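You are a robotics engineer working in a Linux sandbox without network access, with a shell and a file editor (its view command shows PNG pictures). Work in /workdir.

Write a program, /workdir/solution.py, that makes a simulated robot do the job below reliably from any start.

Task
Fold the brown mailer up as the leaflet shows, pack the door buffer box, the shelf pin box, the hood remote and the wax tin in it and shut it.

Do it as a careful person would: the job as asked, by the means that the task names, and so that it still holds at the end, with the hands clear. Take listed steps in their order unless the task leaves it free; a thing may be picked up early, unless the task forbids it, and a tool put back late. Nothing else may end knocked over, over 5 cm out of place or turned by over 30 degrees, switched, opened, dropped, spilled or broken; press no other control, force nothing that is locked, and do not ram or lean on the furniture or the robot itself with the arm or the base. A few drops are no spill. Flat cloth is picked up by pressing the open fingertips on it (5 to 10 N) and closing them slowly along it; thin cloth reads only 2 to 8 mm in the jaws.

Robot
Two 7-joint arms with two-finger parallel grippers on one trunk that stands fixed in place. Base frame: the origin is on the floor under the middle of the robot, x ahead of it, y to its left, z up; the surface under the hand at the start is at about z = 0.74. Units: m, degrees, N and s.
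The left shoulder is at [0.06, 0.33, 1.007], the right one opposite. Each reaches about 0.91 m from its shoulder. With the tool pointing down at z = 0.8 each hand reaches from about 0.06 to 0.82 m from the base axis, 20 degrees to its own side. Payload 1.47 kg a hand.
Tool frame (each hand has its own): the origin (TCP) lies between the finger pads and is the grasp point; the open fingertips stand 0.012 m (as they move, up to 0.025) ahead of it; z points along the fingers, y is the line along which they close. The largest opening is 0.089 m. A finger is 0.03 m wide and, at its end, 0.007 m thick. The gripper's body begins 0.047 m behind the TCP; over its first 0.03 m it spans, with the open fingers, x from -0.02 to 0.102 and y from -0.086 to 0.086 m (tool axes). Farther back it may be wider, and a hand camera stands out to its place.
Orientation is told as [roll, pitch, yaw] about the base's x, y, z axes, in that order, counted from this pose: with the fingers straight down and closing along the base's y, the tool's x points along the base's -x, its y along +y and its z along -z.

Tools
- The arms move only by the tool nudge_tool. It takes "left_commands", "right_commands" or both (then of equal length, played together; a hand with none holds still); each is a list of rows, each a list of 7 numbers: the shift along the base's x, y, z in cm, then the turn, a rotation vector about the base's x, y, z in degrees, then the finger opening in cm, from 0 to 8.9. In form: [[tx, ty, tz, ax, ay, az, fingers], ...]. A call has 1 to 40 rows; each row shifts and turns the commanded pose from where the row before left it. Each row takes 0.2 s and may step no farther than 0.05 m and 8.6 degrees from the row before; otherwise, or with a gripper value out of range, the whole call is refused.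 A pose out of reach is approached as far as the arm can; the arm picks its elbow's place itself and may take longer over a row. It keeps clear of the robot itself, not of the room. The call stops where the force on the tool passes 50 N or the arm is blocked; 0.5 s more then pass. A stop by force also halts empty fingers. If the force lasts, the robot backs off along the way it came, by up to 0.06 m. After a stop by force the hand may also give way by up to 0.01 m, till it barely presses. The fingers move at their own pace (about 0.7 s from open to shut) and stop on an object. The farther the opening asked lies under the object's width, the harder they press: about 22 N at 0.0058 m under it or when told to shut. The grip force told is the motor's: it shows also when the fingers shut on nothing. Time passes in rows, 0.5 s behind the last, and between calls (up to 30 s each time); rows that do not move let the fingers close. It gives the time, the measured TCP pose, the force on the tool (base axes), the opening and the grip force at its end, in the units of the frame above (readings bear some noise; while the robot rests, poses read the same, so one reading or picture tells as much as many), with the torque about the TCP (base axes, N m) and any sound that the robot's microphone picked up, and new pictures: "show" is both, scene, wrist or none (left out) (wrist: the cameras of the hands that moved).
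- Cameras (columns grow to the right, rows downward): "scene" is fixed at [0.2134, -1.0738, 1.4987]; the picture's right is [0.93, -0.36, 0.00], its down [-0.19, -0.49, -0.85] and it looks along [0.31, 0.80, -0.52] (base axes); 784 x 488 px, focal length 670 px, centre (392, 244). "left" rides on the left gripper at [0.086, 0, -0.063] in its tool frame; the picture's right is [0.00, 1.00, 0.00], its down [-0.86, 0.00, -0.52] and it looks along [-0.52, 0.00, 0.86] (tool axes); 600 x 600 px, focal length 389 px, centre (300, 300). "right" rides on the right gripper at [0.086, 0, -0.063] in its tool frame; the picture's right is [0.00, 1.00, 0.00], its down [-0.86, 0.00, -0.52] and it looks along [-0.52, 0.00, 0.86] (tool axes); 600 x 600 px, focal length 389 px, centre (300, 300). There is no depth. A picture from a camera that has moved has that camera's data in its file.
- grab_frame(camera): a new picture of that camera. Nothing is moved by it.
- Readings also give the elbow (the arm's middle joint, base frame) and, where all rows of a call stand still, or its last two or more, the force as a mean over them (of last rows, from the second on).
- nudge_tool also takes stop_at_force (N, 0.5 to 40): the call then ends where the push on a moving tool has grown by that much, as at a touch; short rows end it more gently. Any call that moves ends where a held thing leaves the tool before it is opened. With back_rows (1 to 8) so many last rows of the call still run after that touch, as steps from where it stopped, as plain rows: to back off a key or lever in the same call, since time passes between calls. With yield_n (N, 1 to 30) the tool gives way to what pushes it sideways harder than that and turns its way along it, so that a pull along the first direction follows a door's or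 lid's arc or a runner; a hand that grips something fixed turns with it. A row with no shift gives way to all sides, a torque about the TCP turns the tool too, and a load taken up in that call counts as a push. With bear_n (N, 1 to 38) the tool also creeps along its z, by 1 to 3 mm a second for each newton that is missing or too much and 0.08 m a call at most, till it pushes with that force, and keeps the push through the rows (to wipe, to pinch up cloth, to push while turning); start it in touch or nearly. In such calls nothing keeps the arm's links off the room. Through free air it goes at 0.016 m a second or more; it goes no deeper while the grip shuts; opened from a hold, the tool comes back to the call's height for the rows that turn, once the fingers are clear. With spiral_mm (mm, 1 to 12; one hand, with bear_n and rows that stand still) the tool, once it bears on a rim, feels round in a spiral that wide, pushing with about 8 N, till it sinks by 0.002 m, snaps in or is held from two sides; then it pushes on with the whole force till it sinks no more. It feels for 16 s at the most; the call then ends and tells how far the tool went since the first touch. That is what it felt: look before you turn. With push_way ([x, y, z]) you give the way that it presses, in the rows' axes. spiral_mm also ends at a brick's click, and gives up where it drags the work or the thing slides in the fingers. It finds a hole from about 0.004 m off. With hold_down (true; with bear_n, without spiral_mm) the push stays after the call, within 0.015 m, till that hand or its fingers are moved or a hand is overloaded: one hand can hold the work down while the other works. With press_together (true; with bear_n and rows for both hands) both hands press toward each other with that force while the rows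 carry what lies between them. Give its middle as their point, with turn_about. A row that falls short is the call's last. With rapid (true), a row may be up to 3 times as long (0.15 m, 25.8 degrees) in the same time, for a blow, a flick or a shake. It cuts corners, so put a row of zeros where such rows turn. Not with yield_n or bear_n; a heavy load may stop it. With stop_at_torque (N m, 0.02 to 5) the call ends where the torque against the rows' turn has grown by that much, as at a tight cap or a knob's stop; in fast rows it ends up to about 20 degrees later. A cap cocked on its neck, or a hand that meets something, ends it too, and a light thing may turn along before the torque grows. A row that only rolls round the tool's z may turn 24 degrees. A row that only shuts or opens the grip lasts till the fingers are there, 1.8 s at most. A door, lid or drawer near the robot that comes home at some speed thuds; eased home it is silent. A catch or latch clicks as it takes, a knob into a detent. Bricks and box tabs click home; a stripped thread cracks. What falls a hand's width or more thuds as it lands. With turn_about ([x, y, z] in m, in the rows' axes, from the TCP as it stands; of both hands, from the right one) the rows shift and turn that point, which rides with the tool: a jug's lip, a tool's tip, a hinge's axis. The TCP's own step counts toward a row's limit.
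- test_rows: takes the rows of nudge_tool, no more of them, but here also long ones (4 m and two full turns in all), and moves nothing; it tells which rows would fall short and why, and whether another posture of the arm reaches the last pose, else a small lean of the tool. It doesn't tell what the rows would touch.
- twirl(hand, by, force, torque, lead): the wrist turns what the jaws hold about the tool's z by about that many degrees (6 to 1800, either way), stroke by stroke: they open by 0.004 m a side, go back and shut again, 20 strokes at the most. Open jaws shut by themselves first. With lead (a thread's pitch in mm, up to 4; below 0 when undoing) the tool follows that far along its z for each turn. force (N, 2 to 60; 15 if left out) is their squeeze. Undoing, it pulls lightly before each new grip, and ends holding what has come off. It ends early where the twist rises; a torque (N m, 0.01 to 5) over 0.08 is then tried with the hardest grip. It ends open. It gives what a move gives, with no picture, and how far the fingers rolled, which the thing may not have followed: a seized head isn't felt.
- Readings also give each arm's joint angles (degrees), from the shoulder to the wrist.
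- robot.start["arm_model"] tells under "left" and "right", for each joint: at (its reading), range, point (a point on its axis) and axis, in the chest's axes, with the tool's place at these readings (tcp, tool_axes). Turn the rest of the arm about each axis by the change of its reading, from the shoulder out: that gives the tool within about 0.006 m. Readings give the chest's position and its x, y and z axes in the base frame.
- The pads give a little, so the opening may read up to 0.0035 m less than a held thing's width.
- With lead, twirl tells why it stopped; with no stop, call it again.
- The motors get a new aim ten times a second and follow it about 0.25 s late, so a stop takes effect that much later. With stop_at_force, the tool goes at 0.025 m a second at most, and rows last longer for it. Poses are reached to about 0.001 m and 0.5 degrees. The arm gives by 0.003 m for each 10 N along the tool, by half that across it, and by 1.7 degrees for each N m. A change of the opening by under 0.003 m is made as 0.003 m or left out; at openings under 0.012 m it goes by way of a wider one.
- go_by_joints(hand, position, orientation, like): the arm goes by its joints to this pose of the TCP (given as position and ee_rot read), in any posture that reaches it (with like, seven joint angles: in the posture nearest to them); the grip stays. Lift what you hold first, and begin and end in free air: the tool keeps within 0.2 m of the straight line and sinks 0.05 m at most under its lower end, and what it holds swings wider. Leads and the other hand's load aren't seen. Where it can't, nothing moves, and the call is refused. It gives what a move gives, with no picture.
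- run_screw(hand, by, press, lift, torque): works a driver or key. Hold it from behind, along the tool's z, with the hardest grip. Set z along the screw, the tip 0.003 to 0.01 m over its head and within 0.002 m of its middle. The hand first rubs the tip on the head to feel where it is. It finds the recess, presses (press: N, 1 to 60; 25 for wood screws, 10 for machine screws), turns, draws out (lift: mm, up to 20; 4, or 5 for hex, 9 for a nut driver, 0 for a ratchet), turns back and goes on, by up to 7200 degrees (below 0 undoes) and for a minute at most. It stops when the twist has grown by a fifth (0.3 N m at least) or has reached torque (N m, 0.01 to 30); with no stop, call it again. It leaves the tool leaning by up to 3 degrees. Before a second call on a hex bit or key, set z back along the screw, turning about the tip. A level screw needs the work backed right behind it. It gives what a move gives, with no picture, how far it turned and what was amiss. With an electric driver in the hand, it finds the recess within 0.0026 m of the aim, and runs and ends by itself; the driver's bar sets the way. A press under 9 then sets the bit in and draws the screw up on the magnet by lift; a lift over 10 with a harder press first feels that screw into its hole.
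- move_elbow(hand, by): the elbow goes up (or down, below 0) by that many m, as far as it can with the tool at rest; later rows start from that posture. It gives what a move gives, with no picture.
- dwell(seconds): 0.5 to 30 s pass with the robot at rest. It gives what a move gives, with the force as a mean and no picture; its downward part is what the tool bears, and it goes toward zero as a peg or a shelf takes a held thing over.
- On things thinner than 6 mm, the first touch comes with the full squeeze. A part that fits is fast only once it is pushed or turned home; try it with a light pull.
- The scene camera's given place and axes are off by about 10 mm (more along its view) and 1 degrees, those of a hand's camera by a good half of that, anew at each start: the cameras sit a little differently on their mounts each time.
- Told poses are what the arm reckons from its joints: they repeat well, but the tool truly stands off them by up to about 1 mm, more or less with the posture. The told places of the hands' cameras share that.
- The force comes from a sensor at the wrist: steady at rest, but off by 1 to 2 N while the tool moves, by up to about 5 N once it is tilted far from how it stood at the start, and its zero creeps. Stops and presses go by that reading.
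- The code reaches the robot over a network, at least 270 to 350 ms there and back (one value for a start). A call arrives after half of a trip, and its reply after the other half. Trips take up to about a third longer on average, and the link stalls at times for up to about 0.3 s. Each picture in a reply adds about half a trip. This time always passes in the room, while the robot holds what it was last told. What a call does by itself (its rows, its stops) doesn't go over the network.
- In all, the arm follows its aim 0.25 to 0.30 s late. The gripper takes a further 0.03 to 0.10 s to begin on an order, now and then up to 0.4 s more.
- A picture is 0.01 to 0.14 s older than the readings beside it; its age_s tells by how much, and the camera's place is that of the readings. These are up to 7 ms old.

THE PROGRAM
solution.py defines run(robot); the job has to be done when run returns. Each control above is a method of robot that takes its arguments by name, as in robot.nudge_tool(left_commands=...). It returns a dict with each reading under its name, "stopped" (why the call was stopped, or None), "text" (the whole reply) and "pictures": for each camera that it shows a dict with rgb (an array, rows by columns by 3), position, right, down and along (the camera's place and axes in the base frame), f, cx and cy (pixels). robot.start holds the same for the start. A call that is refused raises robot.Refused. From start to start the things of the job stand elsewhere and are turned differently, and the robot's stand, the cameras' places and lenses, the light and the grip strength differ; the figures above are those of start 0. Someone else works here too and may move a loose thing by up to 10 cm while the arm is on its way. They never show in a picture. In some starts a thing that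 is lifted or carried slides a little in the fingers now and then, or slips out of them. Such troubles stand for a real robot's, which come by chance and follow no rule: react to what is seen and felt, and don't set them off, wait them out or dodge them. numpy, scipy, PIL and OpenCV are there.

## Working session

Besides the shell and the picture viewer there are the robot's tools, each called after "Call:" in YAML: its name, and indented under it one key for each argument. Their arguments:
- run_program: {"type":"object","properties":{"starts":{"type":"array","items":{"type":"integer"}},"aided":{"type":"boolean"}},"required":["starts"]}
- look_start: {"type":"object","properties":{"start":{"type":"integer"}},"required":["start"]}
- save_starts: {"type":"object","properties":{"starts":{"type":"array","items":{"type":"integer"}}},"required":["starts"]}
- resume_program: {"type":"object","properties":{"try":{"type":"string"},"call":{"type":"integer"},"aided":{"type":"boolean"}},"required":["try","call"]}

Start 0 reads:
t: 0.0
left_position: [0.4443, 0.1303, 1.0314]
left_ee_rot: [0.0, 0.0, 0.1]
left_contact_force: [0.0, 0.0, 0.0]
left_wrist_torque: [0.0, 0.0, 0.0]
left_width: 0.0888
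left_finger_force: 0.1
left_joint angles: [50.7, -9.5, -21.6, 115.9, -3.6, 73.0, -149.4]
left_elbow: [0.0749, 0.342, 1.3038]
right_position: [0.3977, -0.2363, 1.0488]
right_ee_rot: [0.0, 0.0, 0.0]
right_contact_force: [0.0, 0.0, 0.0]
right_wrist_torque: [0.0, 0.0, 0.0]
right_width: 0.0888
right_finger_force: 0.1
right_joint angles: [75.9, -39.3, -44.3, 126.2, -26.4, 84.8, -138.6]
right_elbow: [0.058, -0.4909, 1.2571]
chest position: [0.0001, 0.0002, 1.007]
chest axes: [[1.0, 0.0004, 0.0], [-0.0004, 1.0, 0.0], [0.0, 0.0, 1.0]]
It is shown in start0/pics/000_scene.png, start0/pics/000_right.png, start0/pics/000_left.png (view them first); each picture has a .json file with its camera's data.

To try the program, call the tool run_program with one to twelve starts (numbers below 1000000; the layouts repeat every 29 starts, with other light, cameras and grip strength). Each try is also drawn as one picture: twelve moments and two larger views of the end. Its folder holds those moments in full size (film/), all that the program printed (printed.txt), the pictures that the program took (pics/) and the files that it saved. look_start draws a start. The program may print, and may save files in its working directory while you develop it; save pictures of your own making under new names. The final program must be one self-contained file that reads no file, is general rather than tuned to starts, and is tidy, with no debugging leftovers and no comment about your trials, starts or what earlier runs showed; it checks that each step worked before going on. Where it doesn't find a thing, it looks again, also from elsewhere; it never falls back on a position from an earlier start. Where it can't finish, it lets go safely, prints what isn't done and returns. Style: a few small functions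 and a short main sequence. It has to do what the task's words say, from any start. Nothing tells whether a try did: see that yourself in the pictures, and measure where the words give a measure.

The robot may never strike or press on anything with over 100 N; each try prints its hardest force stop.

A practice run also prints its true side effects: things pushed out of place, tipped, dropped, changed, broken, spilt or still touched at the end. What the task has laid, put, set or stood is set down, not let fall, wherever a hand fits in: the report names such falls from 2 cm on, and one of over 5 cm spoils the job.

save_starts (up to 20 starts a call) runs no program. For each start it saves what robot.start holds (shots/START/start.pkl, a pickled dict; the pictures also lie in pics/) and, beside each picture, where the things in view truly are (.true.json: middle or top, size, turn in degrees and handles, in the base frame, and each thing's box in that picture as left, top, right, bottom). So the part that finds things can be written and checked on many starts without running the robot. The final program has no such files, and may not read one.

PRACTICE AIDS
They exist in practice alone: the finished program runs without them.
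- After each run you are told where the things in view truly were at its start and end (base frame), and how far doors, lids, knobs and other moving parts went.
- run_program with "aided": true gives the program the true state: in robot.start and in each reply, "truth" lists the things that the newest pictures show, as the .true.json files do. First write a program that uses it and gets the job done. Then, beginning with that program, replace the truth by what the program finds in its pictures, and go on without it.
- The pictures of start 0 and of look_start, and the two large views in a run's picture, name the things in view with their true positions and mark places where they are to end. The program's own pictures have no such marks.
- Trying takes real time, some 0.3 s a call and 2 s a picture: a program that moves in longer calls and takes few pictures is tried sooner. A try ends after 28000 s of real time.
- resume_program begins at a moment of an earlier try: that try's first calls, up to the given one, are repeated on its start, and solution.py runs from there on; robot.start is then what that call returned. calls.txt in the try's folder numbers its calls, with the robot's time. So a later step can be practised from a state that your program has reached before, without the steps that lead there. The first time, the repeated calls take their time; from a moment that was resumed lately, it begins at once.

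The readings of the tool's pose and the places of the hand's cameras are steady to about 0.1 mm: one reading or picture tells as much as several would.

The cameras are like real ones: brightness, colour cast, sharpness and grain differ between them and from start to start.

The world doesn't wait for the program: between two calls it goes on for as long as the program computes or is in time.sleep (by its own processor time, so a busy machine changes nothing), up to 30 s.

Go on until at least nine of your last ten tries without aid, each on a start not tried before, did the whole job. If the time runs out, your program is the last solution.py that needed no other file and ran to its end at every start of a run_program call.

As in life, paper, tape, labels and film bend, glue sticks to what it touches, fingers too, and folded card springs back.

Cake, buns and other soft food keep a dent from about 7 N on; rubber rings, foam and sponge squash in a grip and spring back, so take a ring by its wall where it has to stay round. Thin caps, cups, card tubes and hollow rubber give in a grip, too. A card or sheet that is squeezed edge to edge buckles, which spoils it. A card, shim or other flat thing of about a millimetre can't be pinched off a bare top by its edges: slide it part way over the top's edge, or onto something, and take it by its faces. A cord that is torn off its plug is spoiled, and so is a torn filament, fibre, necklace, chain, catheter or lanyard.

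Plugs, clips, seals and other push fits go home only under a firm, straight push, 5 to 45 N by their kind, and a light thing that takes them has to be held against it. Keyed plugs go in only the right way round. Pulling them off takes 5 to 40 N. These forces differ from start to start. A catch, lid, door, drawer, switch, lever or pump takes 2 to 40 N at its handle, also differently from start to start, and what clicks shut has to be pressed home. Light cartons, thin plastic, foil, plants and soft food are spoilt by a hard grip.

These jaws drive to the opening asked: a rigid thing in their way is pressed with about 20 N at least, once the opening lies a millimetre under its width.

```bash
cd /workdir; ls -laR . | head -50; for f in start0/pics/*.json; do echo $f; cat $f; echo; done; nproc; free -g; python3 -V
```

```text
.:
total 16
drwxr-xr-x  4 agent agent 4096 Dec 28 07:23 .
drwxr-xr-x 22 root  root  4096 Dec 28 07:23 ..
drwxr-xr-x  2 agent agent 4096 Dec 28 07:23 pics
drwxr-xr-x  3 agent agent 4096 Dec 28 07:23 start0

./pics:
total 8
drwxr-xr-x 2 agent agent 4096 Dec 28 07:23 .
drwxr-xr-x 4 agent agent 4096 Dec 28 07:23 ..

./start0:
total 12
drwxr-xr-x 3 agent agent 4096 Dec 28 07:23 .
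drwxr-xr-x 4 agent agent 4096 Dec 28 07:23 ..
drwxr-xr-x 2 agent agent 4096 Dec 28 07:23 pics

./start0/pics:
total 1564
drwxr-xr-x 2 agent agent   4096 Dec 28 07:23 .
drwxr-xr-x 3 agent agent   4096 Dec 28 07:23 ..
-rw-r--r-- 1 agent agent    195 Jan  1  1970 000_left.json
-rw-r--r-- 1 agent agent 467524 Jan  1  1970 000_left.png
-rw-r--r-- 1 agent agent    196 Jan  1  1970 000_right.json
-rw-r--r-- 1 agent agent 448600 Jan  1  1970 000_right.png
-rw-r--r-- 1 agent agent    199 Jan  1  1970 000_scene.json
-rw-r--r-- 1 agent agent 658835 Jan  1  1970 000_scene.png
start0/pics/000_left.json
{"position": [0.3586, 0.1301, 1.0951], "right": [-0.0015, 1.0, 0.0004], "down": [0.8562, 0.0011, 0.5167], "along": [0.5167, 0.0012, -0.8562], "f": 389.2, "cx": 300.0, "cy": 300.0, "age_s": 0.049}
start0/pics/000_right.json
{"position": [0.3122, -0.2365, 1.1118], "right": [0.0002, 1.0, 0.0004], "down": [0.8557, -0.0003, 0.5175], "along": [0.5175, 0.0003, -0.8557], "f": 389.2, "cx": 300.0, "cy": 300.0, "age_s": 0.039}
start0/pics/000_scene.json
{"position": [0.2134, -1.0738, 1.4987], "right": [0.9339, -0.3576, 0.0], "down": [-0.1859, -0.4855, -0.8542], "along": [0.3055, 0.7977, -0.5199], "f": 670.4, "cx": 392.0, "cy": 244.0, "age_s": 0.019}
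2
               total        used        free      shared  buff/cache   available
Mem:               3           0           3           0           0           3
Swap:              0           0           0
Python 3.13.15
```

View /workdir/start0/pics/000_scene.png

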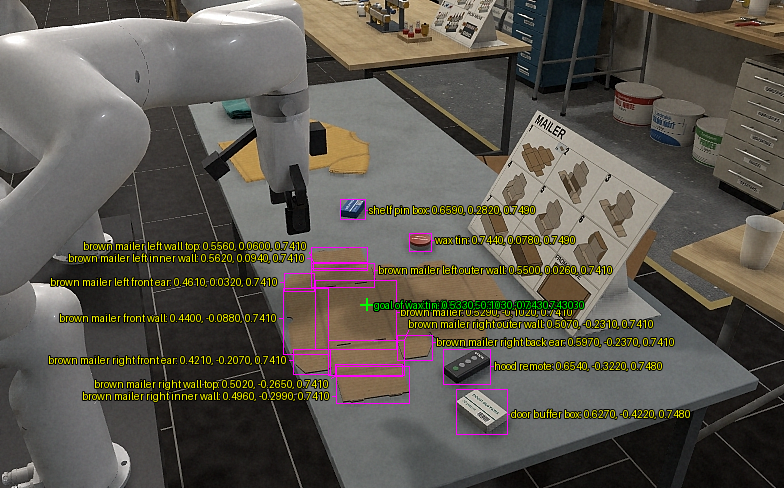

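View /workdir/start0/pics/000_right.png

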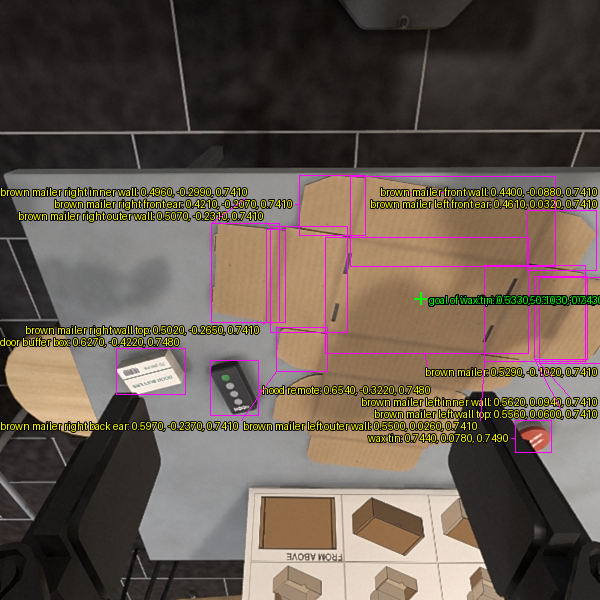

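View /workdir/start0/pics/000_left.png

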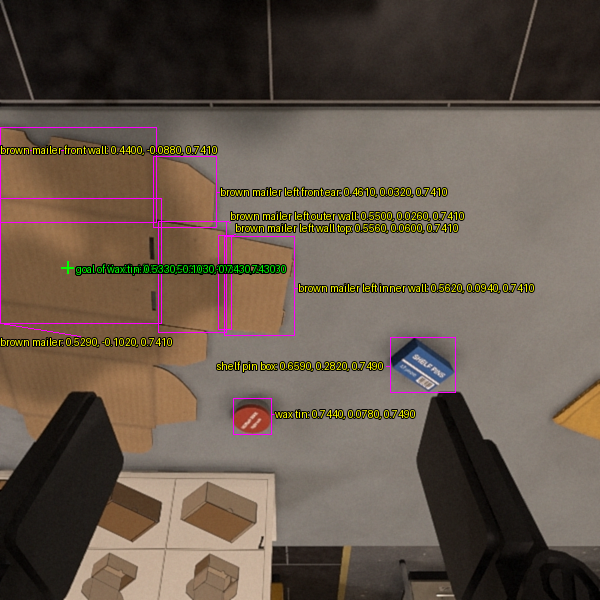

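Call:
save_starts:
  starts: [0,1,2,3,4,5,6,7,8,9,10,11,12,13,14,15,16,17,18,19]

```text
shots/0: start.pkl, pics/000_scene.true.json, pics/000_right.true.json, pics/000_left.true.json
shots/1: start.pkl, pics/000_scene.true.json, pics/000_right.true.json, pics/000_left.true.json
shots/2: start.pkl, pics/000_scene.true.json, pics/000_right.true.json, pics/000_left.true.json
shots/3: start.pkl, pics/000_scene.true.json, pics/000_right.true.json, pics/000_left.true.json
shots/4: start.pkl, pics/000_scene.true.json, pics/000_right.true.json, pics/000_left.true.json
shots/5: start.pkl, pics/000_scene.true.json, pics/000_right.true.json, pics/000_left.true.json
shots/6: start.pkl, pics/000_scene.true.json, pics/000_right.true.json, pics/000_left.true.json
shots/7: start.pkl, pics/000_scene.true.json, pics/000_right.true.json, pics/000_left.true.json
shots/8: start.pkl, pics/000_scene.true.json, pics/000_right.true.json, pics/000_left.true.json
shots/9: start.pkl, pics/000_scene.true.json, pics/000_right.true.json, pics/000_left.true.json
shots/10: start.pkl, pics/000_scene.true.json, pics/000_right.true.json, pics/000_left.true.json
shots/11: start.pkl, pics/000_scene.true.json, pics/000_right.true.json, pics/000_left.true.json
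shots/12: start.pkl, pics/000_scene.true.json, pics/000_right.true.json, pics/000_left.true.json
shots/13: start.pkl, pics/000_scene.true.json, pics/000_right.true.json, pics/000_left.true.json
shots/14: start.pkl, pics/000_scene.true.json, pics/000_right.true.json, pics/000_left.true.json
shots/15: start.pkl, pics/000_scene.true.json, pics/000_right.true.json, pics/000_left.true.json
shots/16: start.pkl, pics/000_scene.true.json, pics/000_right.true.json, pics/000_left.true.json
shots/17: start.pkl, pics/000_scene.true.json, pics/000_right.true.json, pics/000_left.true.json
shots/18: start.pkl, pics/000_scene.true.json, pics/000_right.true.json, pics/000_left.true.json
shots/19: start.pkl, pics/000_scene.true.json, pics/000_right.true.json, pics/000_left.true.json
```

Call:
look_start:
  start: 1

```text
t: 0.0
left_position: [0.4443, 0.6742, 1.0217]
left_ee_rot: [0.0, 0.0, 0.0]
left_contact_force: [0.0, 0.0, 0.0]
left_wrist_torque: [0.0, 0.0, 0.0]
left_width: 0.0888
left_finger_force: 0.1
left_joint angles: [-27.7, 7.6, -15.1, 99.0, 2.1, 73.6, 136.7]
left_elbow: [0.1321, 0.384, 1.2911]
right_position: [0.4262, -0.1801, 1.0066]
right_ee_rot: [0.0, 0.0, 0.0]
right_contact_force: [0.0, 0.0, 0.0]
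right_wrist_torque: [0.0, 0.0, 0.0]
right_width: 0.0888
right_finger_force: 0.0
right_joint angles: [81.9, -26.5, -50.8, 125.6, -21.2, 73.1, -139.3]
right_elbow: [0.0861, -0.436, 1.2839]
chest position: [0.0001, 0.0, 1.0071]
chest axes: [[1.0, 0.0004, 0.0], [-0.0004, 1.0, 0.0], [0.0, 0.0, 1.0]]
pictures: runs/002_start1/pics/000_scene.png, runs/002_start1/pics/000_right.png, runs/002_start1/pics/000_left.png
```

```bash
cd /workdir; ls shots/0 shots/0/pics; cat shots/0/pics/000_right.true.json; echo; python3 -c "
import pickle
d=pickle.load(open('shots/0/start.pkl','rb'))
for k,v in d.items():
    if k=='pictures':
        for c,p in v.items(): print(c,{a:(b.shape if hasattr(b,'shape') else b) for a,b in p.items()})
    else: print(k,v)
"; pip list 2>/dev/null
```

```text
shots/0:
pics
start.pkl

shots/0/pics:
000_left.json
000_left.png
000_left.true.json
000_right.json
000_right.png
000_right.true.json
000_scene.json
000_scene.png
000_scene.true.json
{"time_s": 0.0, "things": [{"name": "brown mailer", "centre": [0.529, -0.102, 0.741], "size": [0.196, 0.118, 0.003], "yaw": -99.0, "tilt": 0, "foot_top_z": [0.74, 0.743], "box": [325, 237, 528, 353]}, {"name": "door buffer box", "centre": [0.627, -0.422, 0.748], "size": [0.066, 0.044, 0.017], "yaw": -73.0, "tilt": 0, "foot_top_z": [0.74, 0.757], "box": [116, 348, 185, 394]}, {"name": "brown mailer inside", "top": [0.533, -0.103, 0.743], "size": [0.152, 0.091], "yaw": -99.0}, {"name": "shelf pin box", "centre": [0.659, 0.282, 0.749], "size": [0.062, 0.04, 0.018], "yaw": 52.0, "tilt": 0, "foot_top_z": [0.74, 0.758]}, {"name": "hood remote", "centre": [0.654, -0.322, 0.748], "size": [0.036, 0.078, 0.016], "yaw": 106.0, "tilt": 0, "foot_top_z": [0.74, 0.756], "box": [210, 360, 258, 415]}, {"name": "wax tin", "centre": [0.744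, 0.078, 0.749], "size": [0.048, 0.048, 0.018], "yaw": 146.0, "tilt": 0, "foot_top_z": [0.74, 0.758], "box": [515, 420, 551, 452]}, {"name": "brown mailer left front ear", "centre": [0.461, 0.032, 0.741], "handles": [[0.468, 0.052, 0.741]], "moves": "turns", "axis": [0.99, -0.16, 0.0], "pivot": [0.454, 0.006, 0.741], "now": -0.0, "shut_open": [90.0, 0.0], "box": [527, 210, 596, 270]}, {"name": "brown mailer right front ear", "centre": [0.421, -0.207, 0.741], "handles": [[0.421, -0.228, 0.741]], "moves": "turns", "axis": [-0.99, 0.16, 0.0], "pivot": [0.423, -0.181, 0.741], "now": -0.0, "shut_open": [90.0, 0.0], "box": [299, 175, 365, 235]}, {"name": "brown mailer left inner wall", "centre": [0.562, 0.094, 0.741], "handles": [[0.565, 0.117, 0.741]], "moves": "turns", "axis": [0.99, -0.16, 0.0], "pivot": [0.556, 0.063, 0.741], "now": 0.0, "shut_open": [90.0, 0.0], "box": [539, 277, 600, 363]}, {"name": "brown mailer left wall top", "centre": [0.556, 0.06, 0.741], "moves": "turns", "axis": [0.99, -0.16, 0.0], "pivot": [0.555, 0.057, 0.741], "now": 0.0, "shut_open": [90.0, 0.0], "box": [534, 276, 587, 359]}, {"name": "brown mailer left outer wall", "centre": [0.55, 0.026, 0.741], "moves": "turns", "axis": [0.99, -0.16, 0.0], "pivot": [0.545, -0.005, 0.741], "now": -0.0, "shut_open": [90.0, 0.0], "box": [484, 265, 585, 361]}, {"name": "brown mailer right wall top", "centre": [0.502, -0.265, 0.741], "moves": "turns", "axis": [-0.99, 0.16, 0.0], "pivot": [0.502, -0.261, 0.741], "now": 0.0, "shut_open": [90.0, 0.0], "box": [266, 229, 285, 322]}, {"name": "brown mailer right outer wall", "centre": [0.507, -0.231, 0.741], "moves": "turns", "axis": [-0.99, 0.16, 0.0], "pivot": [0.513, -0.199, 0.741], "now": -0.0, "shut_open": [90.0, 0.0], "box": [270, 226, 347, 332]}, {"name": "brown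 mailer right inner wall", "centre": [0.496, -0.299, 0.741], "handles": [[0.492, -0.322, 0.741]], "moves": "turns", "axis": [-0.99, 0.16, 0.0], "pivot": [0.501, -0.268, 0.741], "now": 0.0, "shut_open": [90.0, 0.0], "box": [211, 223, 279, 322]}, {"name": "brown mailer front wall", "centre": [0.44, -0.088, 0.741], "moves": "turns", "axis": [0.16, 0.99, 0.0], "pivot": [0.471, -0.093, 0.741], "now": 0.0, "shut_open": [90.0, 0.0], "box": [350, 176, 555, 266]}, {"name": "brown mailer right back ear", "centre": [0.597, -0.237, 0.741], "handles": [[0.59, -0.256, 0.741]], "moves": "turns", "axis": [-0.99, 0.16, 0.0], "pivot": [0.603, -0.211, 0.741], "now": 0.0, "shut_open": [90.0, 0.0], "box": [276, 327, 327, 371]}]}
stopped None
text t: 0.0
left_position: [0.4443, 0.1303, 1.0314]
left_ee_rot: [0.0, 0.0, 0.1]
left_contact_force: [0.0, 0.0, 0.0]
left_wrist_torque: [0.0, 0.0, 0.0]
left_width: 0.0888
left_finger_force: 0.1
left_joint angles: [50.7, -9.5, -21.6, 115.9, -3.6, 73.0, -149.4]
left_elbow: [0.0749, 0.342, 1.3038]
right_position: [0.3977, -0.2363, 1.0488]
right_ee_rot: [0.0, 0.0, 0.0]
right_contact_force: [0.0, 0.0, 0.0]
right_wrist_torque: [0.0, 0.0, 0.0]
right_width: 0.0888
right_finger_force: 0.1
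right_joint angles: [75.9, -39.3, -44.3, 126.2, -26.4, 84.8, -138.6]
right_elbow: [0.058, -0.4909, 1.2571]
chest position: [0.0001, 0.0002, 1.007]
chest axes: [[1.0, 0.0004, 0.0], [-0.0004, 1.0, 0.0], [0.0, 0.0, 1.0]]
t 0.0
left_position [0.4443, 0.1303, 1.0314]
left_ee_rot [0.0, 0.0, 0.1]
left_contact_force [0.0, 0.0, 0.0]
left_wrist_torque [0.0, 0.0, 0.0]
left_width 0.0888
left_finger_force 0.1
left_joint angles [50.7, -9.5, -21.6, 115.9, -3.6, 73.0, -149.4]
left_elbow [0.0749, 0.342, 1.3038]
right_position [0.3977, -0.2363, 1.0488]
right_ee_rot [0.0, 0.0, 0.0]
right_contact_force [0.0, 0.0, 0.0]
right_wrist_torque [0.0, 0.0, 0.0]
right_width 0.0888
right_finger_force 0.1
right_joint angles [75.9, -39.3, -44.3, 126.2, -26.4, 84.8, -138.6]
right_elbow [0.058, -0.4909, 1.2571]
chest position [0.0001, 0.0002, 1.007]
chest axes [[1.0, 0.0004, 0.0], [-0.0004, 1.0, 0.0], [0.0, 0.0, 1.0]]
scene {'position': (3,), 'right': (3,), 'down': (3,), 'along': (3,), 'f': 670.4, 'cx': 392.0, 'cy': 244.0, 'age_s': 0.019, 'rgb': (488, 784, 3)}
right {'position': (3,), 'right': (3,), 'down': (3,), 'along': (3,), 'f': 389.2, 'cx': 300.0, 'cy': 300.0, 'age_s': 0.039, 'rgb': (600, 600, 3)}
left {'position': (3,), 'right': (3,), 'down': (3,), 'along': (3,), 'f': 389.2, 'cx': 300.0, 'cy': 300.0, 'age_s': 0.049, 'rgb': (600, 600, 3)}
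arm_model {'left': {'at': [50.75, -9.5, -21.57, 115.86, -3.6, 73.03, -149.43], 'range': [[-175.0, 175.0], [-116.0, 118.0], [-175.0, 175.0], [-3.0, 181.0], [-175.0, 175.0], [-95.0, 178.0], [-175.0, 175.0]], 'point': [[0.06, 0.33, 0.0], [0.06, 0.33, 0.0], [0.0294, 0.3675, 0.289], [0.0748, 0.3424, 0.297], [0.379, 0.1689, 0.271], [0.379, 0.1689, 0.271], [0.4444, 0.1302, 0.174]], 'axis': [[0.0, 0.0, -1.0], [0.7743, 0.6328, 0.0], [0.1045, -0.1278, -0.9863], [0.4907, 0.8692, -0.0607], [-0.824, 0.4855, 0.2921], [0.5075, 0.8617, -0.0007], [0.0005, 0.0005, 1.0]], 'slides': [False, False, False, False, False, False, False], 'tcp': [0.4443, 0.1302, 0.0242], 'tool_axes': [[-1.0, -0.0012, 0.0005], [-0.0012, 1.0, -0.0005], [-0.0005, -0.0005, -1.0]]}, 'right': {'at': [75.87, -39.32, -44.29, 126.21, -26.41, 84.78, -138.57], 'range': [[-175.0, 175.0], [-116.0, 118.0], [-175.0, 175.0], [-3.0, 181.0], [-175.0, 175.0], [-95.0, 178.0], [-175.0, 175.0]], 'point': [[0.06, -0.33, 0.0], [0.06, -0.33, 0.0], [0.0147, -0.51, 0.2267], [0.0573, -0.4908, 0.2505], [0.3406, -0.2868, 0.2885], [0.3406, -0.2868, 0.2885], [0.3977, -0.2365, 0.1915]], 'axis': [[0.0, 0.0, 1.0], [-0.9698, 0.2441, 0.0], [-0.1546, -0.6144, 0.7737], [-0.5624, 0.6986, 0.4424], [0.7468, 0.6588, -0.091], [-0.6616, 0.7499, -0.0005], [0.0003, -0.0004, -1.0]], 'slides': [False, False, False, False, False, False, False], 'tcp': [0.3977, -0.2366, 0.0417], 'tool_axes': [[-1.0, 0.0002, -0.0003], [0.0002, 1.0, -0.0004], [0.0003, -0.0004, -1.0]]}}
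```

Call:
save_starts:
  starts: [20,21,22,23,24,25,26,27,28]

```text
shots/20: start.pkl, pics/000_scene.true.json, pics/000_right.true.json, pics/000_left.true.json
shots/21: start.pkl, pics/000_scene.true.json, pics/000_right.true.json, pics/000_left.true.json
shots/22: start.pkl, pics/000_scene.true.json, pics/000_right.true.json, pics/000_left.true.json
shots/23: start.pkl, pics/000_scene.true.json, pics/000_right.true.json, pics/000_left.true.json
shots/24: start.pkl, pics/000_scene.true.json, pics/000_right.true.json, pics/000_left.true.json
shots/25: start.pkl, pics/000_scene.true.json, pics/000_right.true.json, pics/000_left.true.json
shots/26: start.pkl, pics/000_scene.true.json, pics/000_right.true.json, pics/000_left.true.json
shots/27: start.pkl, pics/000_scene.true.json, pics/000_right.true.json, pics/000_left.true.json
shots/28: start.pkl, pics/000_scene.true.json, pics/000_right.true.json, pics/000_left.true.json
```

View /workdir/runs/002_start1/pics/000_scene.png

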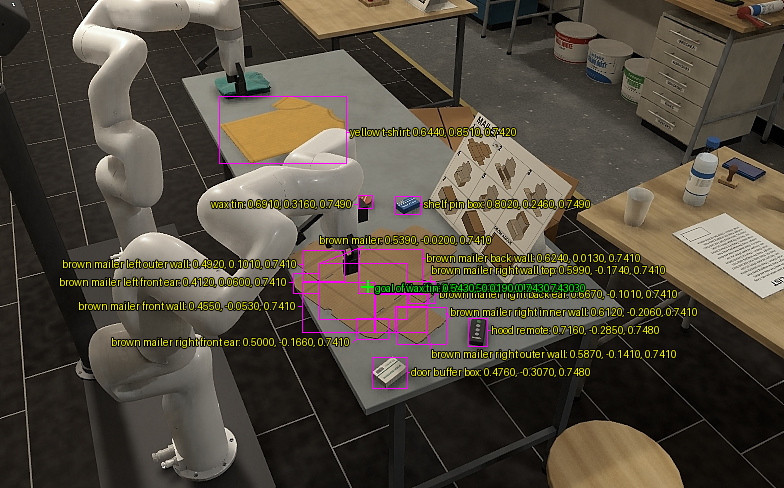

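```bash
cd /workdir; mkdir -p dev; cat > dev/summ.py <<'E'
import json,glob,pickle,numpy as np
names=set()
for s in range(29):
    T={}
    for c in ['scene','right','left']:
        for t in json.load(open(f'shots/{s}/pics/000_{c}.true.json'))['things']:
            T.setdefault(t['name'],t)
    names|=set(T)
    d=pickle.load(open(f'shots/{s}/start.pkl','rb'))
    m=T['brown mailer']
    o=f"{s:2d} M {m['centre']} {m['size']} {m['yaw']} |"
    for n in ['door buffer box','shelf pin box','hood remote','wax tin']:
        t=T.get(n)
        o+=f" {n[:4]} "+(f"{t['centre'][:2]} {t['size']} {t['yaw']:.0f}" if t else '-')
    print(o)
    print('     L',d['left_position'],'R',d['right_position'],'cam',np.round(d['pictures']['scene']['position'],2), d['pictures']['scene']['f'], d['pictures']['left']['f'], d['chest position'])
print(sorted(names))
E
python3 dev/summ.py; python3 -c "import cv2,scipy,numpy,PIL;print(cv2.__version__,scipy.__version__,numpy.__version__,PIL.__version__)"; python3 -c "import mujoco" ; python3 -c "import matplotlib"; which gcc
```

```text
 0 M [0.529, -0.102, 0.741] [0.196, 0.118, 0.003] -99.0 | door [0.627, -0.422] [0.066, 0.044, 0.017] -73 shel [0.659, 0.282] [0.062, 0.04, 0.018] 52 hood [0.654, -0.322] [0.036, 0.078, 0.016] 106 wax  [0.744, 0.078] [0.048, 0.048, 0.018] 146
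     L [0.4443, 0.1303, 1.0314] R [0.3977, -0.2363, 1.0488] cam [ 0.21 -1.07  1.5 ] 670.4 389.2 [0.0001, 0.0002, 1.007]
 1 M [0.539, -0.02, 0.741] [0.196, 0.118, 0.003] -69.0 | door [0.476, -0.307] [0.066, 0.044, 0.017] -161 shel [0.802, 0.246] [0.062, 0.04, 0.018] -167 hood [0.716, -0.285] [0.036, 0.078, 0.016] -38 wax  [0.691, 0.316] [0.048, 0.048, 0.018] -127
     L [0.4443, 0.6742, 1.0217] R [0.4262, -0.1801, 1.0066] cam [ 0.06 -1.19  1.87] 670.4 389.2 [0.0001, 0.0, 1.0071]
 2 M [0.597, -0.004, 0.741] [0.196, 0.118, 0.003] -122.0 | door [0.566, -0.354] [0.066, 0.044, 0.017] -64 shel [0.645, 0.301] [0.062, 0.04, 0.018] -39 hood [0.758, -0.341] [0.036, 0.078, 0.016] 136 wax  [0.475, 0.198] [0.048, 0.048, 0.018] 122
     L [0.4167, 0.2008, 1.0372] R [0.3963, -0.2392, 1.0673] cam [ 0.39 -0.71  1.46] 532.9 389.2 [-0.0001, -0.0001, 1.0071]
 3 M [0.521, -0.109, 0.741] [0.196, 0.118, 0.003] -108.0 | door [0.571, -0.511] [0.066, 0.044, 0.017] 66 shel [0.473, 0.131] [0.062, 0.04, 0.018] -160 hood [0.781, -0.344] [0.036, 0.078, 0.016] 83 wax  [0.571, 0.227] [0.048, 0.048, 0.018] 65
     L [0.4437, 0.1315, 0.9849] R [0.3809, -0.2635, 1.0815] cam [ 0.45 -0.65  1.63] 464.3 389.2 [-0.0001, -0.0, 1.0071]
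 4 M [0.612, 0.052, 0.741] [0.196, 0.118, 0.003] 57.0 | door [0.513, -0.327] [0.066, 0.044, 0.017] -156 shel [0.518, 0.341] [0.062, 0.04, 0.018] -41 hood [0.676, -0.352] [0.036, 0.078, 0.016] 89 wax  [0.8, 0.292] [0.048, 0.048, 0.018] 24
     L [0.4694, 0.2053, 0.9892] R [0.4129, -0.2091, 1.0329] cam [0.12 0.97 1.57] 670.4 389.2 [0.0003, 0.0, 1.0068]
 5 M [0.545, -0.095, 0.741] [0.196, 0.118, 0.003] -70.0 | door [0.531, -0.394] [0.066, 0.044, 0.017] 154 shel [0.601, 0.21] [0.062, 0.04, 0.018] -32 hood [0.683, -0.39] [0.036, 0.078, 0.016] -73 wax  [0.602, 0.342] [0.048, 0.048, 0.018] -28
     L [0.3712, 0.1244, 1.0736] R [0.5885, -0.2955, 1.0108] cam [ 0.36 -0.77  1.35] 606.7 389.2 [-0.0001, -0.0, 1.0071]
 6 M [0.532, -0.042, 0.741] [0.196, 0.118, 0.003] -75.0 | door [0.696, -0.26] [0.066, 0.044, 0.017] -138 shel [0.773, 0.246] [0.062, 0.04, 0.018] 151 hood [0.556, -0.349] [0.036, 0.078, 0.016] -87 wax  [0.585, 0.206] [0.048, 0.048, 0.018] 22
     L [0.4475, 0.1181, 1.0083] R [0.5728, -0.2804, 1.0034] cam [0.47 0.65 1.36] 641.8 389.2 [0.0001, -0.0, 1.007]
 7 M [0.573, -0.035, 0.741] [0.196, 0.118, 0.003] -84.0 | door [0.721, -0.308] [0.066, 0.044, 0.017] 104 shel [0.549, 0.44] [0.062, 0.04, 0.018] -102 hood [0.485, -0.267] [0.036, 0.078, 0.016] 22 wax  [0.578, 0.306] [0.048, 0.048, 0.018] 178
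     L [0.4394, 0.1443, 1.0437] R [0.4344, -0.1601, 1.0496] cam [0.3  0.67 1.53] 539.6 389.2 [0.0001, -0.0001, 1.007]
 8 M [0.51, 0.035, 0.741] [0.196, 0.118, 0.003] -99.0 | door [0.775, -0.165] [0.066, 0.044, 0.017] 95 shel [0.487, 0.358] [0.062, 0.04, 0.018] -75 hood [0.636, -0.237] [0.036, 0.078, 0.016] 44 wax  [0.701, 0.195] [0.048, 0.048, 0.018] -161
     L [0.3923, 0.2459, 1.0696] R [0.4637, -0.2064, 0.9954] cam [0.27 1.   1.65] 670.4 389.2 [-0.0001, -0.0001, 1.007]
 9 M [0.575, 0.005, 0.741] [0.196, 0.118, 0.003] -93.0 | door [0.558, -0.285] [0.066, 0.044, 0.017] -85 shel [0.52, 0.307] [0.062, 0.04, 0.018] -121 hood [0.719, -0.296] [0.036, 0.078, 0.016] -163 wax  [0.716, 0.243] [0.048, 0.048, 0.018] 23
     L [0.4896, 0.2128, 0.9982] R [0.4577, -0.2163, 0.9752] cam [ 0.01 -0.52  1.88] 670.4 389.2 [-0.0001, 0.0, 1.0071]
10 M [0.609, -0.166, 0.741] [0.196, 0.118, 0.003] -96.0 | door [0.773, -0.427] [0.066, 0.044, 0.017] 162 shel [0.7, 0.092] [0.062, 0.04, 0.018] 55 hood [0.563, -0.466] [0.036, 0.078, 0.016] 114 wax  [0.597, 0.164] [0.048, 0.048, 0.018] -174
     L [0.3907, 0.03, 1.0814] R [0.4472, -0.3281, 1.0286] cam [0.4  0.78 1.7 ] 670.4 389.2 [0.0001, -0.0, 1.0069]
11 M [0.558, -0.044, 0.741] [0.196, 0.118, 0.003] -106.0 | door [0.725, -0.304] [0.066, 0.044, 0.017] 145 shel [0.835, 0.205] [0.062, 0.04, 0.018] -15 hood [0.597, -0.361] [0.036, 0.078, 0.016] -70 wax  [0.473, 0.245] [0.048, 0.048, 0.018] -75
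     L [0.4249, 0.1839, 1.0721] R [0.4291, -0.1743, 1.0625] cam [0.43 0.48 1.61] 586.3 389.2 [-0.0001, -0.0001, 1.0071]
12 M [0.524, 0.02, 0.741] [0.196, 0.118, 0.003] -84.0 | door [0.565, -0.295] [0.066, 0.044, 0.017] 115 shel [0.659, 0.27] [0.062, 0.04, 0.018] 62 hood [0.778, -0.258] [0.036, 0.078, 0.016] 92 wax  [0.596, 0.382] [0.048, 0.048, 0.018] -95
     L [0.4958, 0.1994, 0.9723] R [0.4509, -0.6667, 1.0217] cam [ 0.22 -0.83  2.01] 670.4 389.2 [-0.0001, -0.0, 1.007]
13 M [0.584, -0.103, 0.741] [0.196, 0.118, 0.003] -63.0 | door [0.666, -0.428] [0.066, 0.044, 0.017] -109 shel [0.567, 0.192] [0.062, 0.04, 0.018] -73 hood [0.521, -0.466] [0.036, 0.078, 0.016] -118 wax  [0.717, 0.163] [0.048, 0.048, 0.018] 145
     L [0.495, 0.078, 0.9914] R [0.4769, -0.3566, 1.0584] cam [ 0.02 -1.35  1.85] 670.4 389.2 [-0.0002, -0.0001, 1.007]
14 M [0.575, 0.01, 0.741] [0.196, 0.118, 0.003] -73.0 | door [0.695, -0.349] [0.066, 0.044, 0.017] 75 shel [0.582, 0.305] [0.062, 0.04, 0.018] -54 hood [0.804, -0.167] [0.036, 0.078, 0.016] 81 wax  [0.742, 0.252] [0.048, 0.048, 0.018] 157
     L [0.4075, 0.2197, 1.0557] R [0.436, -0.1557, 1.0181] cam [0.35 0.6  1.47] 593.6 389.2 [-0.0003, 0.0001, 1.0069]
15 M [0.544, 0.028, 0.741] [0.196, 0.118, 0.003] -92.0 | door [0.768, -0.259] [0.066, 0.044, 0.017] 37 shel [0.66, 0.297] [0.062, 0.04, 0.018] -99 hood [0.787, -0.135] [0.036, 0.078, 0.016] 121 wax  [0.789, 0.283] [0.048, 0.048, 0.018] -147
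     L [0.3368, 0.619, 1.0115] R [0.4576, -0.6596, 0.976] cam [0.34 0.7  1.75] 670.4 389.2 [0.0, -0.0001, 1.0072]
16 M [0.562, 0.023, 0.741] [0.196, 0.118, 0.003] -72.0 | door [0.764, -0.176] [0.066, 0.044, 0.017] 61 shel [0.61, 0.279] [0.062, 0.04, 0.018] -60 hood [0.669, -0.3] [0.036, 0.078, 0.016] 103 wax  [0.808, 0.278] [0.048, 0.048, 0.018] -30
     L [0.436, 0.1569, 1.0502] R [0.5947, -0.2439, 0.9783] cam [0.52 0.48 1.6 ] 589.8 389.2 [-0.0001, 0.0001, 1.007]
17 M [0.547, -0.216, 0.741] [0.196, 0.118, 0.003] -76.0 | door [0.802, -0.386] [0.066, 0.044, 0.017] 34 shel [0.544, 0.235] [0.062, 0.04, 0.018] 167 hood [0.62, -0.505] [0.036, 0.078, 0.016] 174 wax  [0.713, 0.024] [0.048, 0.048, 0.018] 47
     L [0.3897, 0.0368, 1.0638] R [0.3801, -0.2642, 1.0805] cam [0.41 0.47 1.59] 559.7 389.2 [-0.0, 0.0, 1.0068]
18 M [0.571, -0.023, 0.741] [0.196, 0.118, 0.003] -108.0 | door [0.865, -0.226] [0.066, 0.044, 0.017] -99 shel [0.531, 0.276] [0.062, 0.04, 0.018] 168 hood [0.458, -0.359] [0.036, 0.078, 0.016] -60 wax  [0.804, 0.167] [0.048, 0.048, 0.018] -153
     L [0.4356, 0.1551, 1.0464] R [0.4223, -0.1897, 1.0102] cam [0.43 0.63 1.48] 629.2 389.2 [0.0001, 0.0001, 1.007]
19 M [0.516, 0.009, 0.741] [0.196, 0.118, 0.003] -106.0 | door [0.564, -0.283] [0.066, 0.044, 0.017] -31 shel [0.519, 0.371] [0.062, 0.04, 0.018] -179 hood [0.833, -0.191] [0.036, 0.078, 0.016] -49 wax  [0.588, 0.299] [0.048, 0.048, 0.018] 160
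     L [0.4221, 0.1896, 1.0687] R [0.4378, -0.1513, 1.0672] cam [0.09 0.65 1.34] 646.0 389.2 [-0.0001, 0.0, 1.0069]
20 M [0.572, 0.03, 0.741] [0.196, 0.118, 0.003] -57.0 | door [0.594, -0.308] [0.066, 0.044, 0.017] 4 shel [0.724, 0.306] [0.062, 0.04, 0.018] -48 hood [0.764, -0.203] [0.036, 0.078, 0.016] -152 wax  [0.575, 0.267] [0.048, 0.048, 0.018] 145
     L [0.4182, 0.1993, 1.0452] R [0.4143, -0.2066, 1.079] cam [0.41 0.57 1.49] 577.1 389.2 [0.0, 0.0001, 1.007]
21 M [0.571, -0.006, 0.741] [0.196, 0.118, 0.003] -109.0 | door [0.501, -0.342] [0.066, 0.044, 0.017] -89 shel [0.791, 0.192] [0.062, 0.04, 0.018] -134 hood [0.632, -0.295] [0.036, 0.078, 0.016] -77 wax  [0.674, 0.306] [0.048, 0.048, 0.018] -53
     L [0.45, 0.668, 0.9903] R [0.5728, -0.2852, 1.0016] cam [0.24 0.2  1.83] 670.4 389.2 [-0.0002, -0.0001, 1.007]
22 M [0.552, 0.024, 0.741] [0.196, 0.118, 0.003] -120.0 | door [0.594, -0.321] [0.066, 0.044, 0.017] -137 shel [0.571, 0.294] [0.062, 0.04, 0.018] 60 hood [0.703, -0.27] [0.036, 0.078, 0.016] 128 wax  [0.712, 0.267] [0.048, 0.048, 0.018] -151
     L [0.4094, 0.2167, 1.0612] R [0.4506, -0.2214, 0.9879] cam [0.45 0.65 1.42] 613.8 389.2 [0.0001, 0.0001, 1.007]
23 M [0.543, 0.103, 0.741] [0.196, 0.118, 0.003] -79.0 | door [0.524, -0.201] [0.066, 0.044, 0.017] -140 shel [0.624, 0.334] [0.062, 0.04, 0.018] 20 hood [0.763, -0.087] [0.036, 0.078, 0.016] -176 wax  [0.784, 0.283] [0.048, 0.048, 0.018] -162
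     L [0.4636, 0.32, 1.0265] R [0.4533, -0.0951, 1.0236] cam [0.34 0.96 1.54] 670.4 389.2 [-0.0, 0.0, 1.007]
24 M [0.568, -0.081, 0.741] [0.196, 0.118, 0.003] -83.0 | door [0.777, -0.347] [0.066, 0.044, 0.017] 133 shel [0.437, 0.276] [0.062, 0.04, 0.018] -94 hood [0.681, -0.356] [0.036, 0.078, 0.016] -42 wax  [0.772, 0.178] [0.048, 0.048, 0.018] -81
     L [0.3787, 0.0989, 1.0767] R [0.4357, -0.2625, 1.0582] cam [0.36 0.65 1.49] 595.6 389.2 [-0.0002, 0.0001, 1.007]
25 M [0.648, 0.06, 0.741] [0.196, 0.118, 0.003] 92.0 | door [0.532, -0.242] [0.066, 0.044, 0.017] -153 shel [0.495, 0.293] [0.062, 0.04, 0.018] 57 hood [0.737, -0.273] [0.036, 0.078, 0.016] -176 wax  [0.809, 0.214] [0.048, 0.048, 0.018] 173
     L [0.3631, 0.147, 1.0824] R [0.4185, -0.1961, 1.0212] cam [0.24 0.6  1.45] 602.9 389.2 [-0.0001, 0.0001, 1.0073]
26 M [0.53, 0.056, 0.741] [0.196, 0.118, 0.003] -77.0 | door [0.623, -0.245] [0.066, 0.044, 0.017] -118 shel [0.587, 0.337] [0.062, 0.04, 0.018] -146 hood [0.802, -0.159] [0.036, 0.078, 0.016] -133 wax  [0.763, 0.301] [0.048, 0.048, 0.018] -136
     L [0.3923, 0.2452, 1.0533] R [0.3801, -0.0935, 1.0797] cam [0.24 0.82 1.74] 670.4 389.2 [0.0001, -0.0001, 1.007]
27 M [0.533, -0.064, 0.741] [0.196, 0.118, 0.003] -119.0 | door [0.783, -0.355] [0.066, 0.044, 0.017] -150 shel [0.704, 0.214] [0.062, 0.04, 0.018] 128 hood [0.664, -0.431] [0.036, 0.078, 0.016] -109 wax  [0.536, 0.231] [0.048, 0.048, 0.018] -60
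     L [0.4477, 0.1161, 0.9891] R [0.3875, -0.2538, 1.0818] cam [ 0.37 -0.74  1.48] 543.6 389.2 [0.0, -0.0, 1.0068]
28 M [0.518, -0.038, 0.741] [0.196, 0.118, 0.003] -103.0 | door [0.471, -0.33] [0.066, 0.044, 0.017] 119 shel [0.569, 0.278] [0.062, 0.04, 0.018] -135 hood [0.811, -0.327] [0.036, 0.078, 0.016] 10 wax  [0.449, 0.2] [0.048, 0.048, 0.018] 142
     L [0.4832, 0.1351, 0.972] R [0.5895, -0.2464, 0.9918] cam [0.27 0.68 1.45] 650.2 389.2 [0.0, 0.0001, 1.0069]
['brown mailer', 'brown mailer back wall', 'brown mailer front wall', 'brown mailer inside', 'brown mailer left back ear', 'brown mailer left front ear', 'brown mailer left inner wall', 'brown mailer left lid wing', 'brown mailer left outer wall', 'brown mailer left wall top', 'brown mailer lid', 'brown mailer right back ear', 'brown mailer right front ear', 'brown mailer right inner wall', 'brown mailer right lid wing', 'brown mailer right outer wall', 'brown mailer right wall top', 'brown mailer tuck flap', 'door buffer box', 'hood remote', 'shelf pin box', 'wax tin', 'yellow t-shirt']
4.12.0 1.16.1 2.3.5 12.3.0Traceback (most recent call last):
  File "<string>", line 1, in <module>
    import matplotlib
ModuleNotFoundError: No module named 'matplotlib'
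which: no gcc in (/usr/local/sbin:/usr/local/bin:/usr/sbin:/usr/bin:/sbin:/bin)
```

```bash
cd /workdir; python3 -c "
from PIL import Image
for c in ['scene','right','left']:
    ims=[Image.open(f'shots/{s}/pics/000_{c}.png').convert('RGB') for s in range(29)]
    w,h=ims[0].size; k=0.5
    W,H=int(w*k),int(h*k)
    n=5 if c=='scene' else 6
    M=Image.new('RGB',(W*n,H*((29+n-1)//n)))
    for i,im in enumerate(ims): M.paste(im.resize((W,H),Image.LANCZOS),((i%n)*W,(i//n)*H))
    M.save(f'dev/all_{c}.png')
im=Image.open('shots/0/pics/000_scene.png').crop((450,100,700,340)).resize((1250,1200),Image.LANCZOS); im.save('dev/leaf.png')
"
```

```text
(no output)
```

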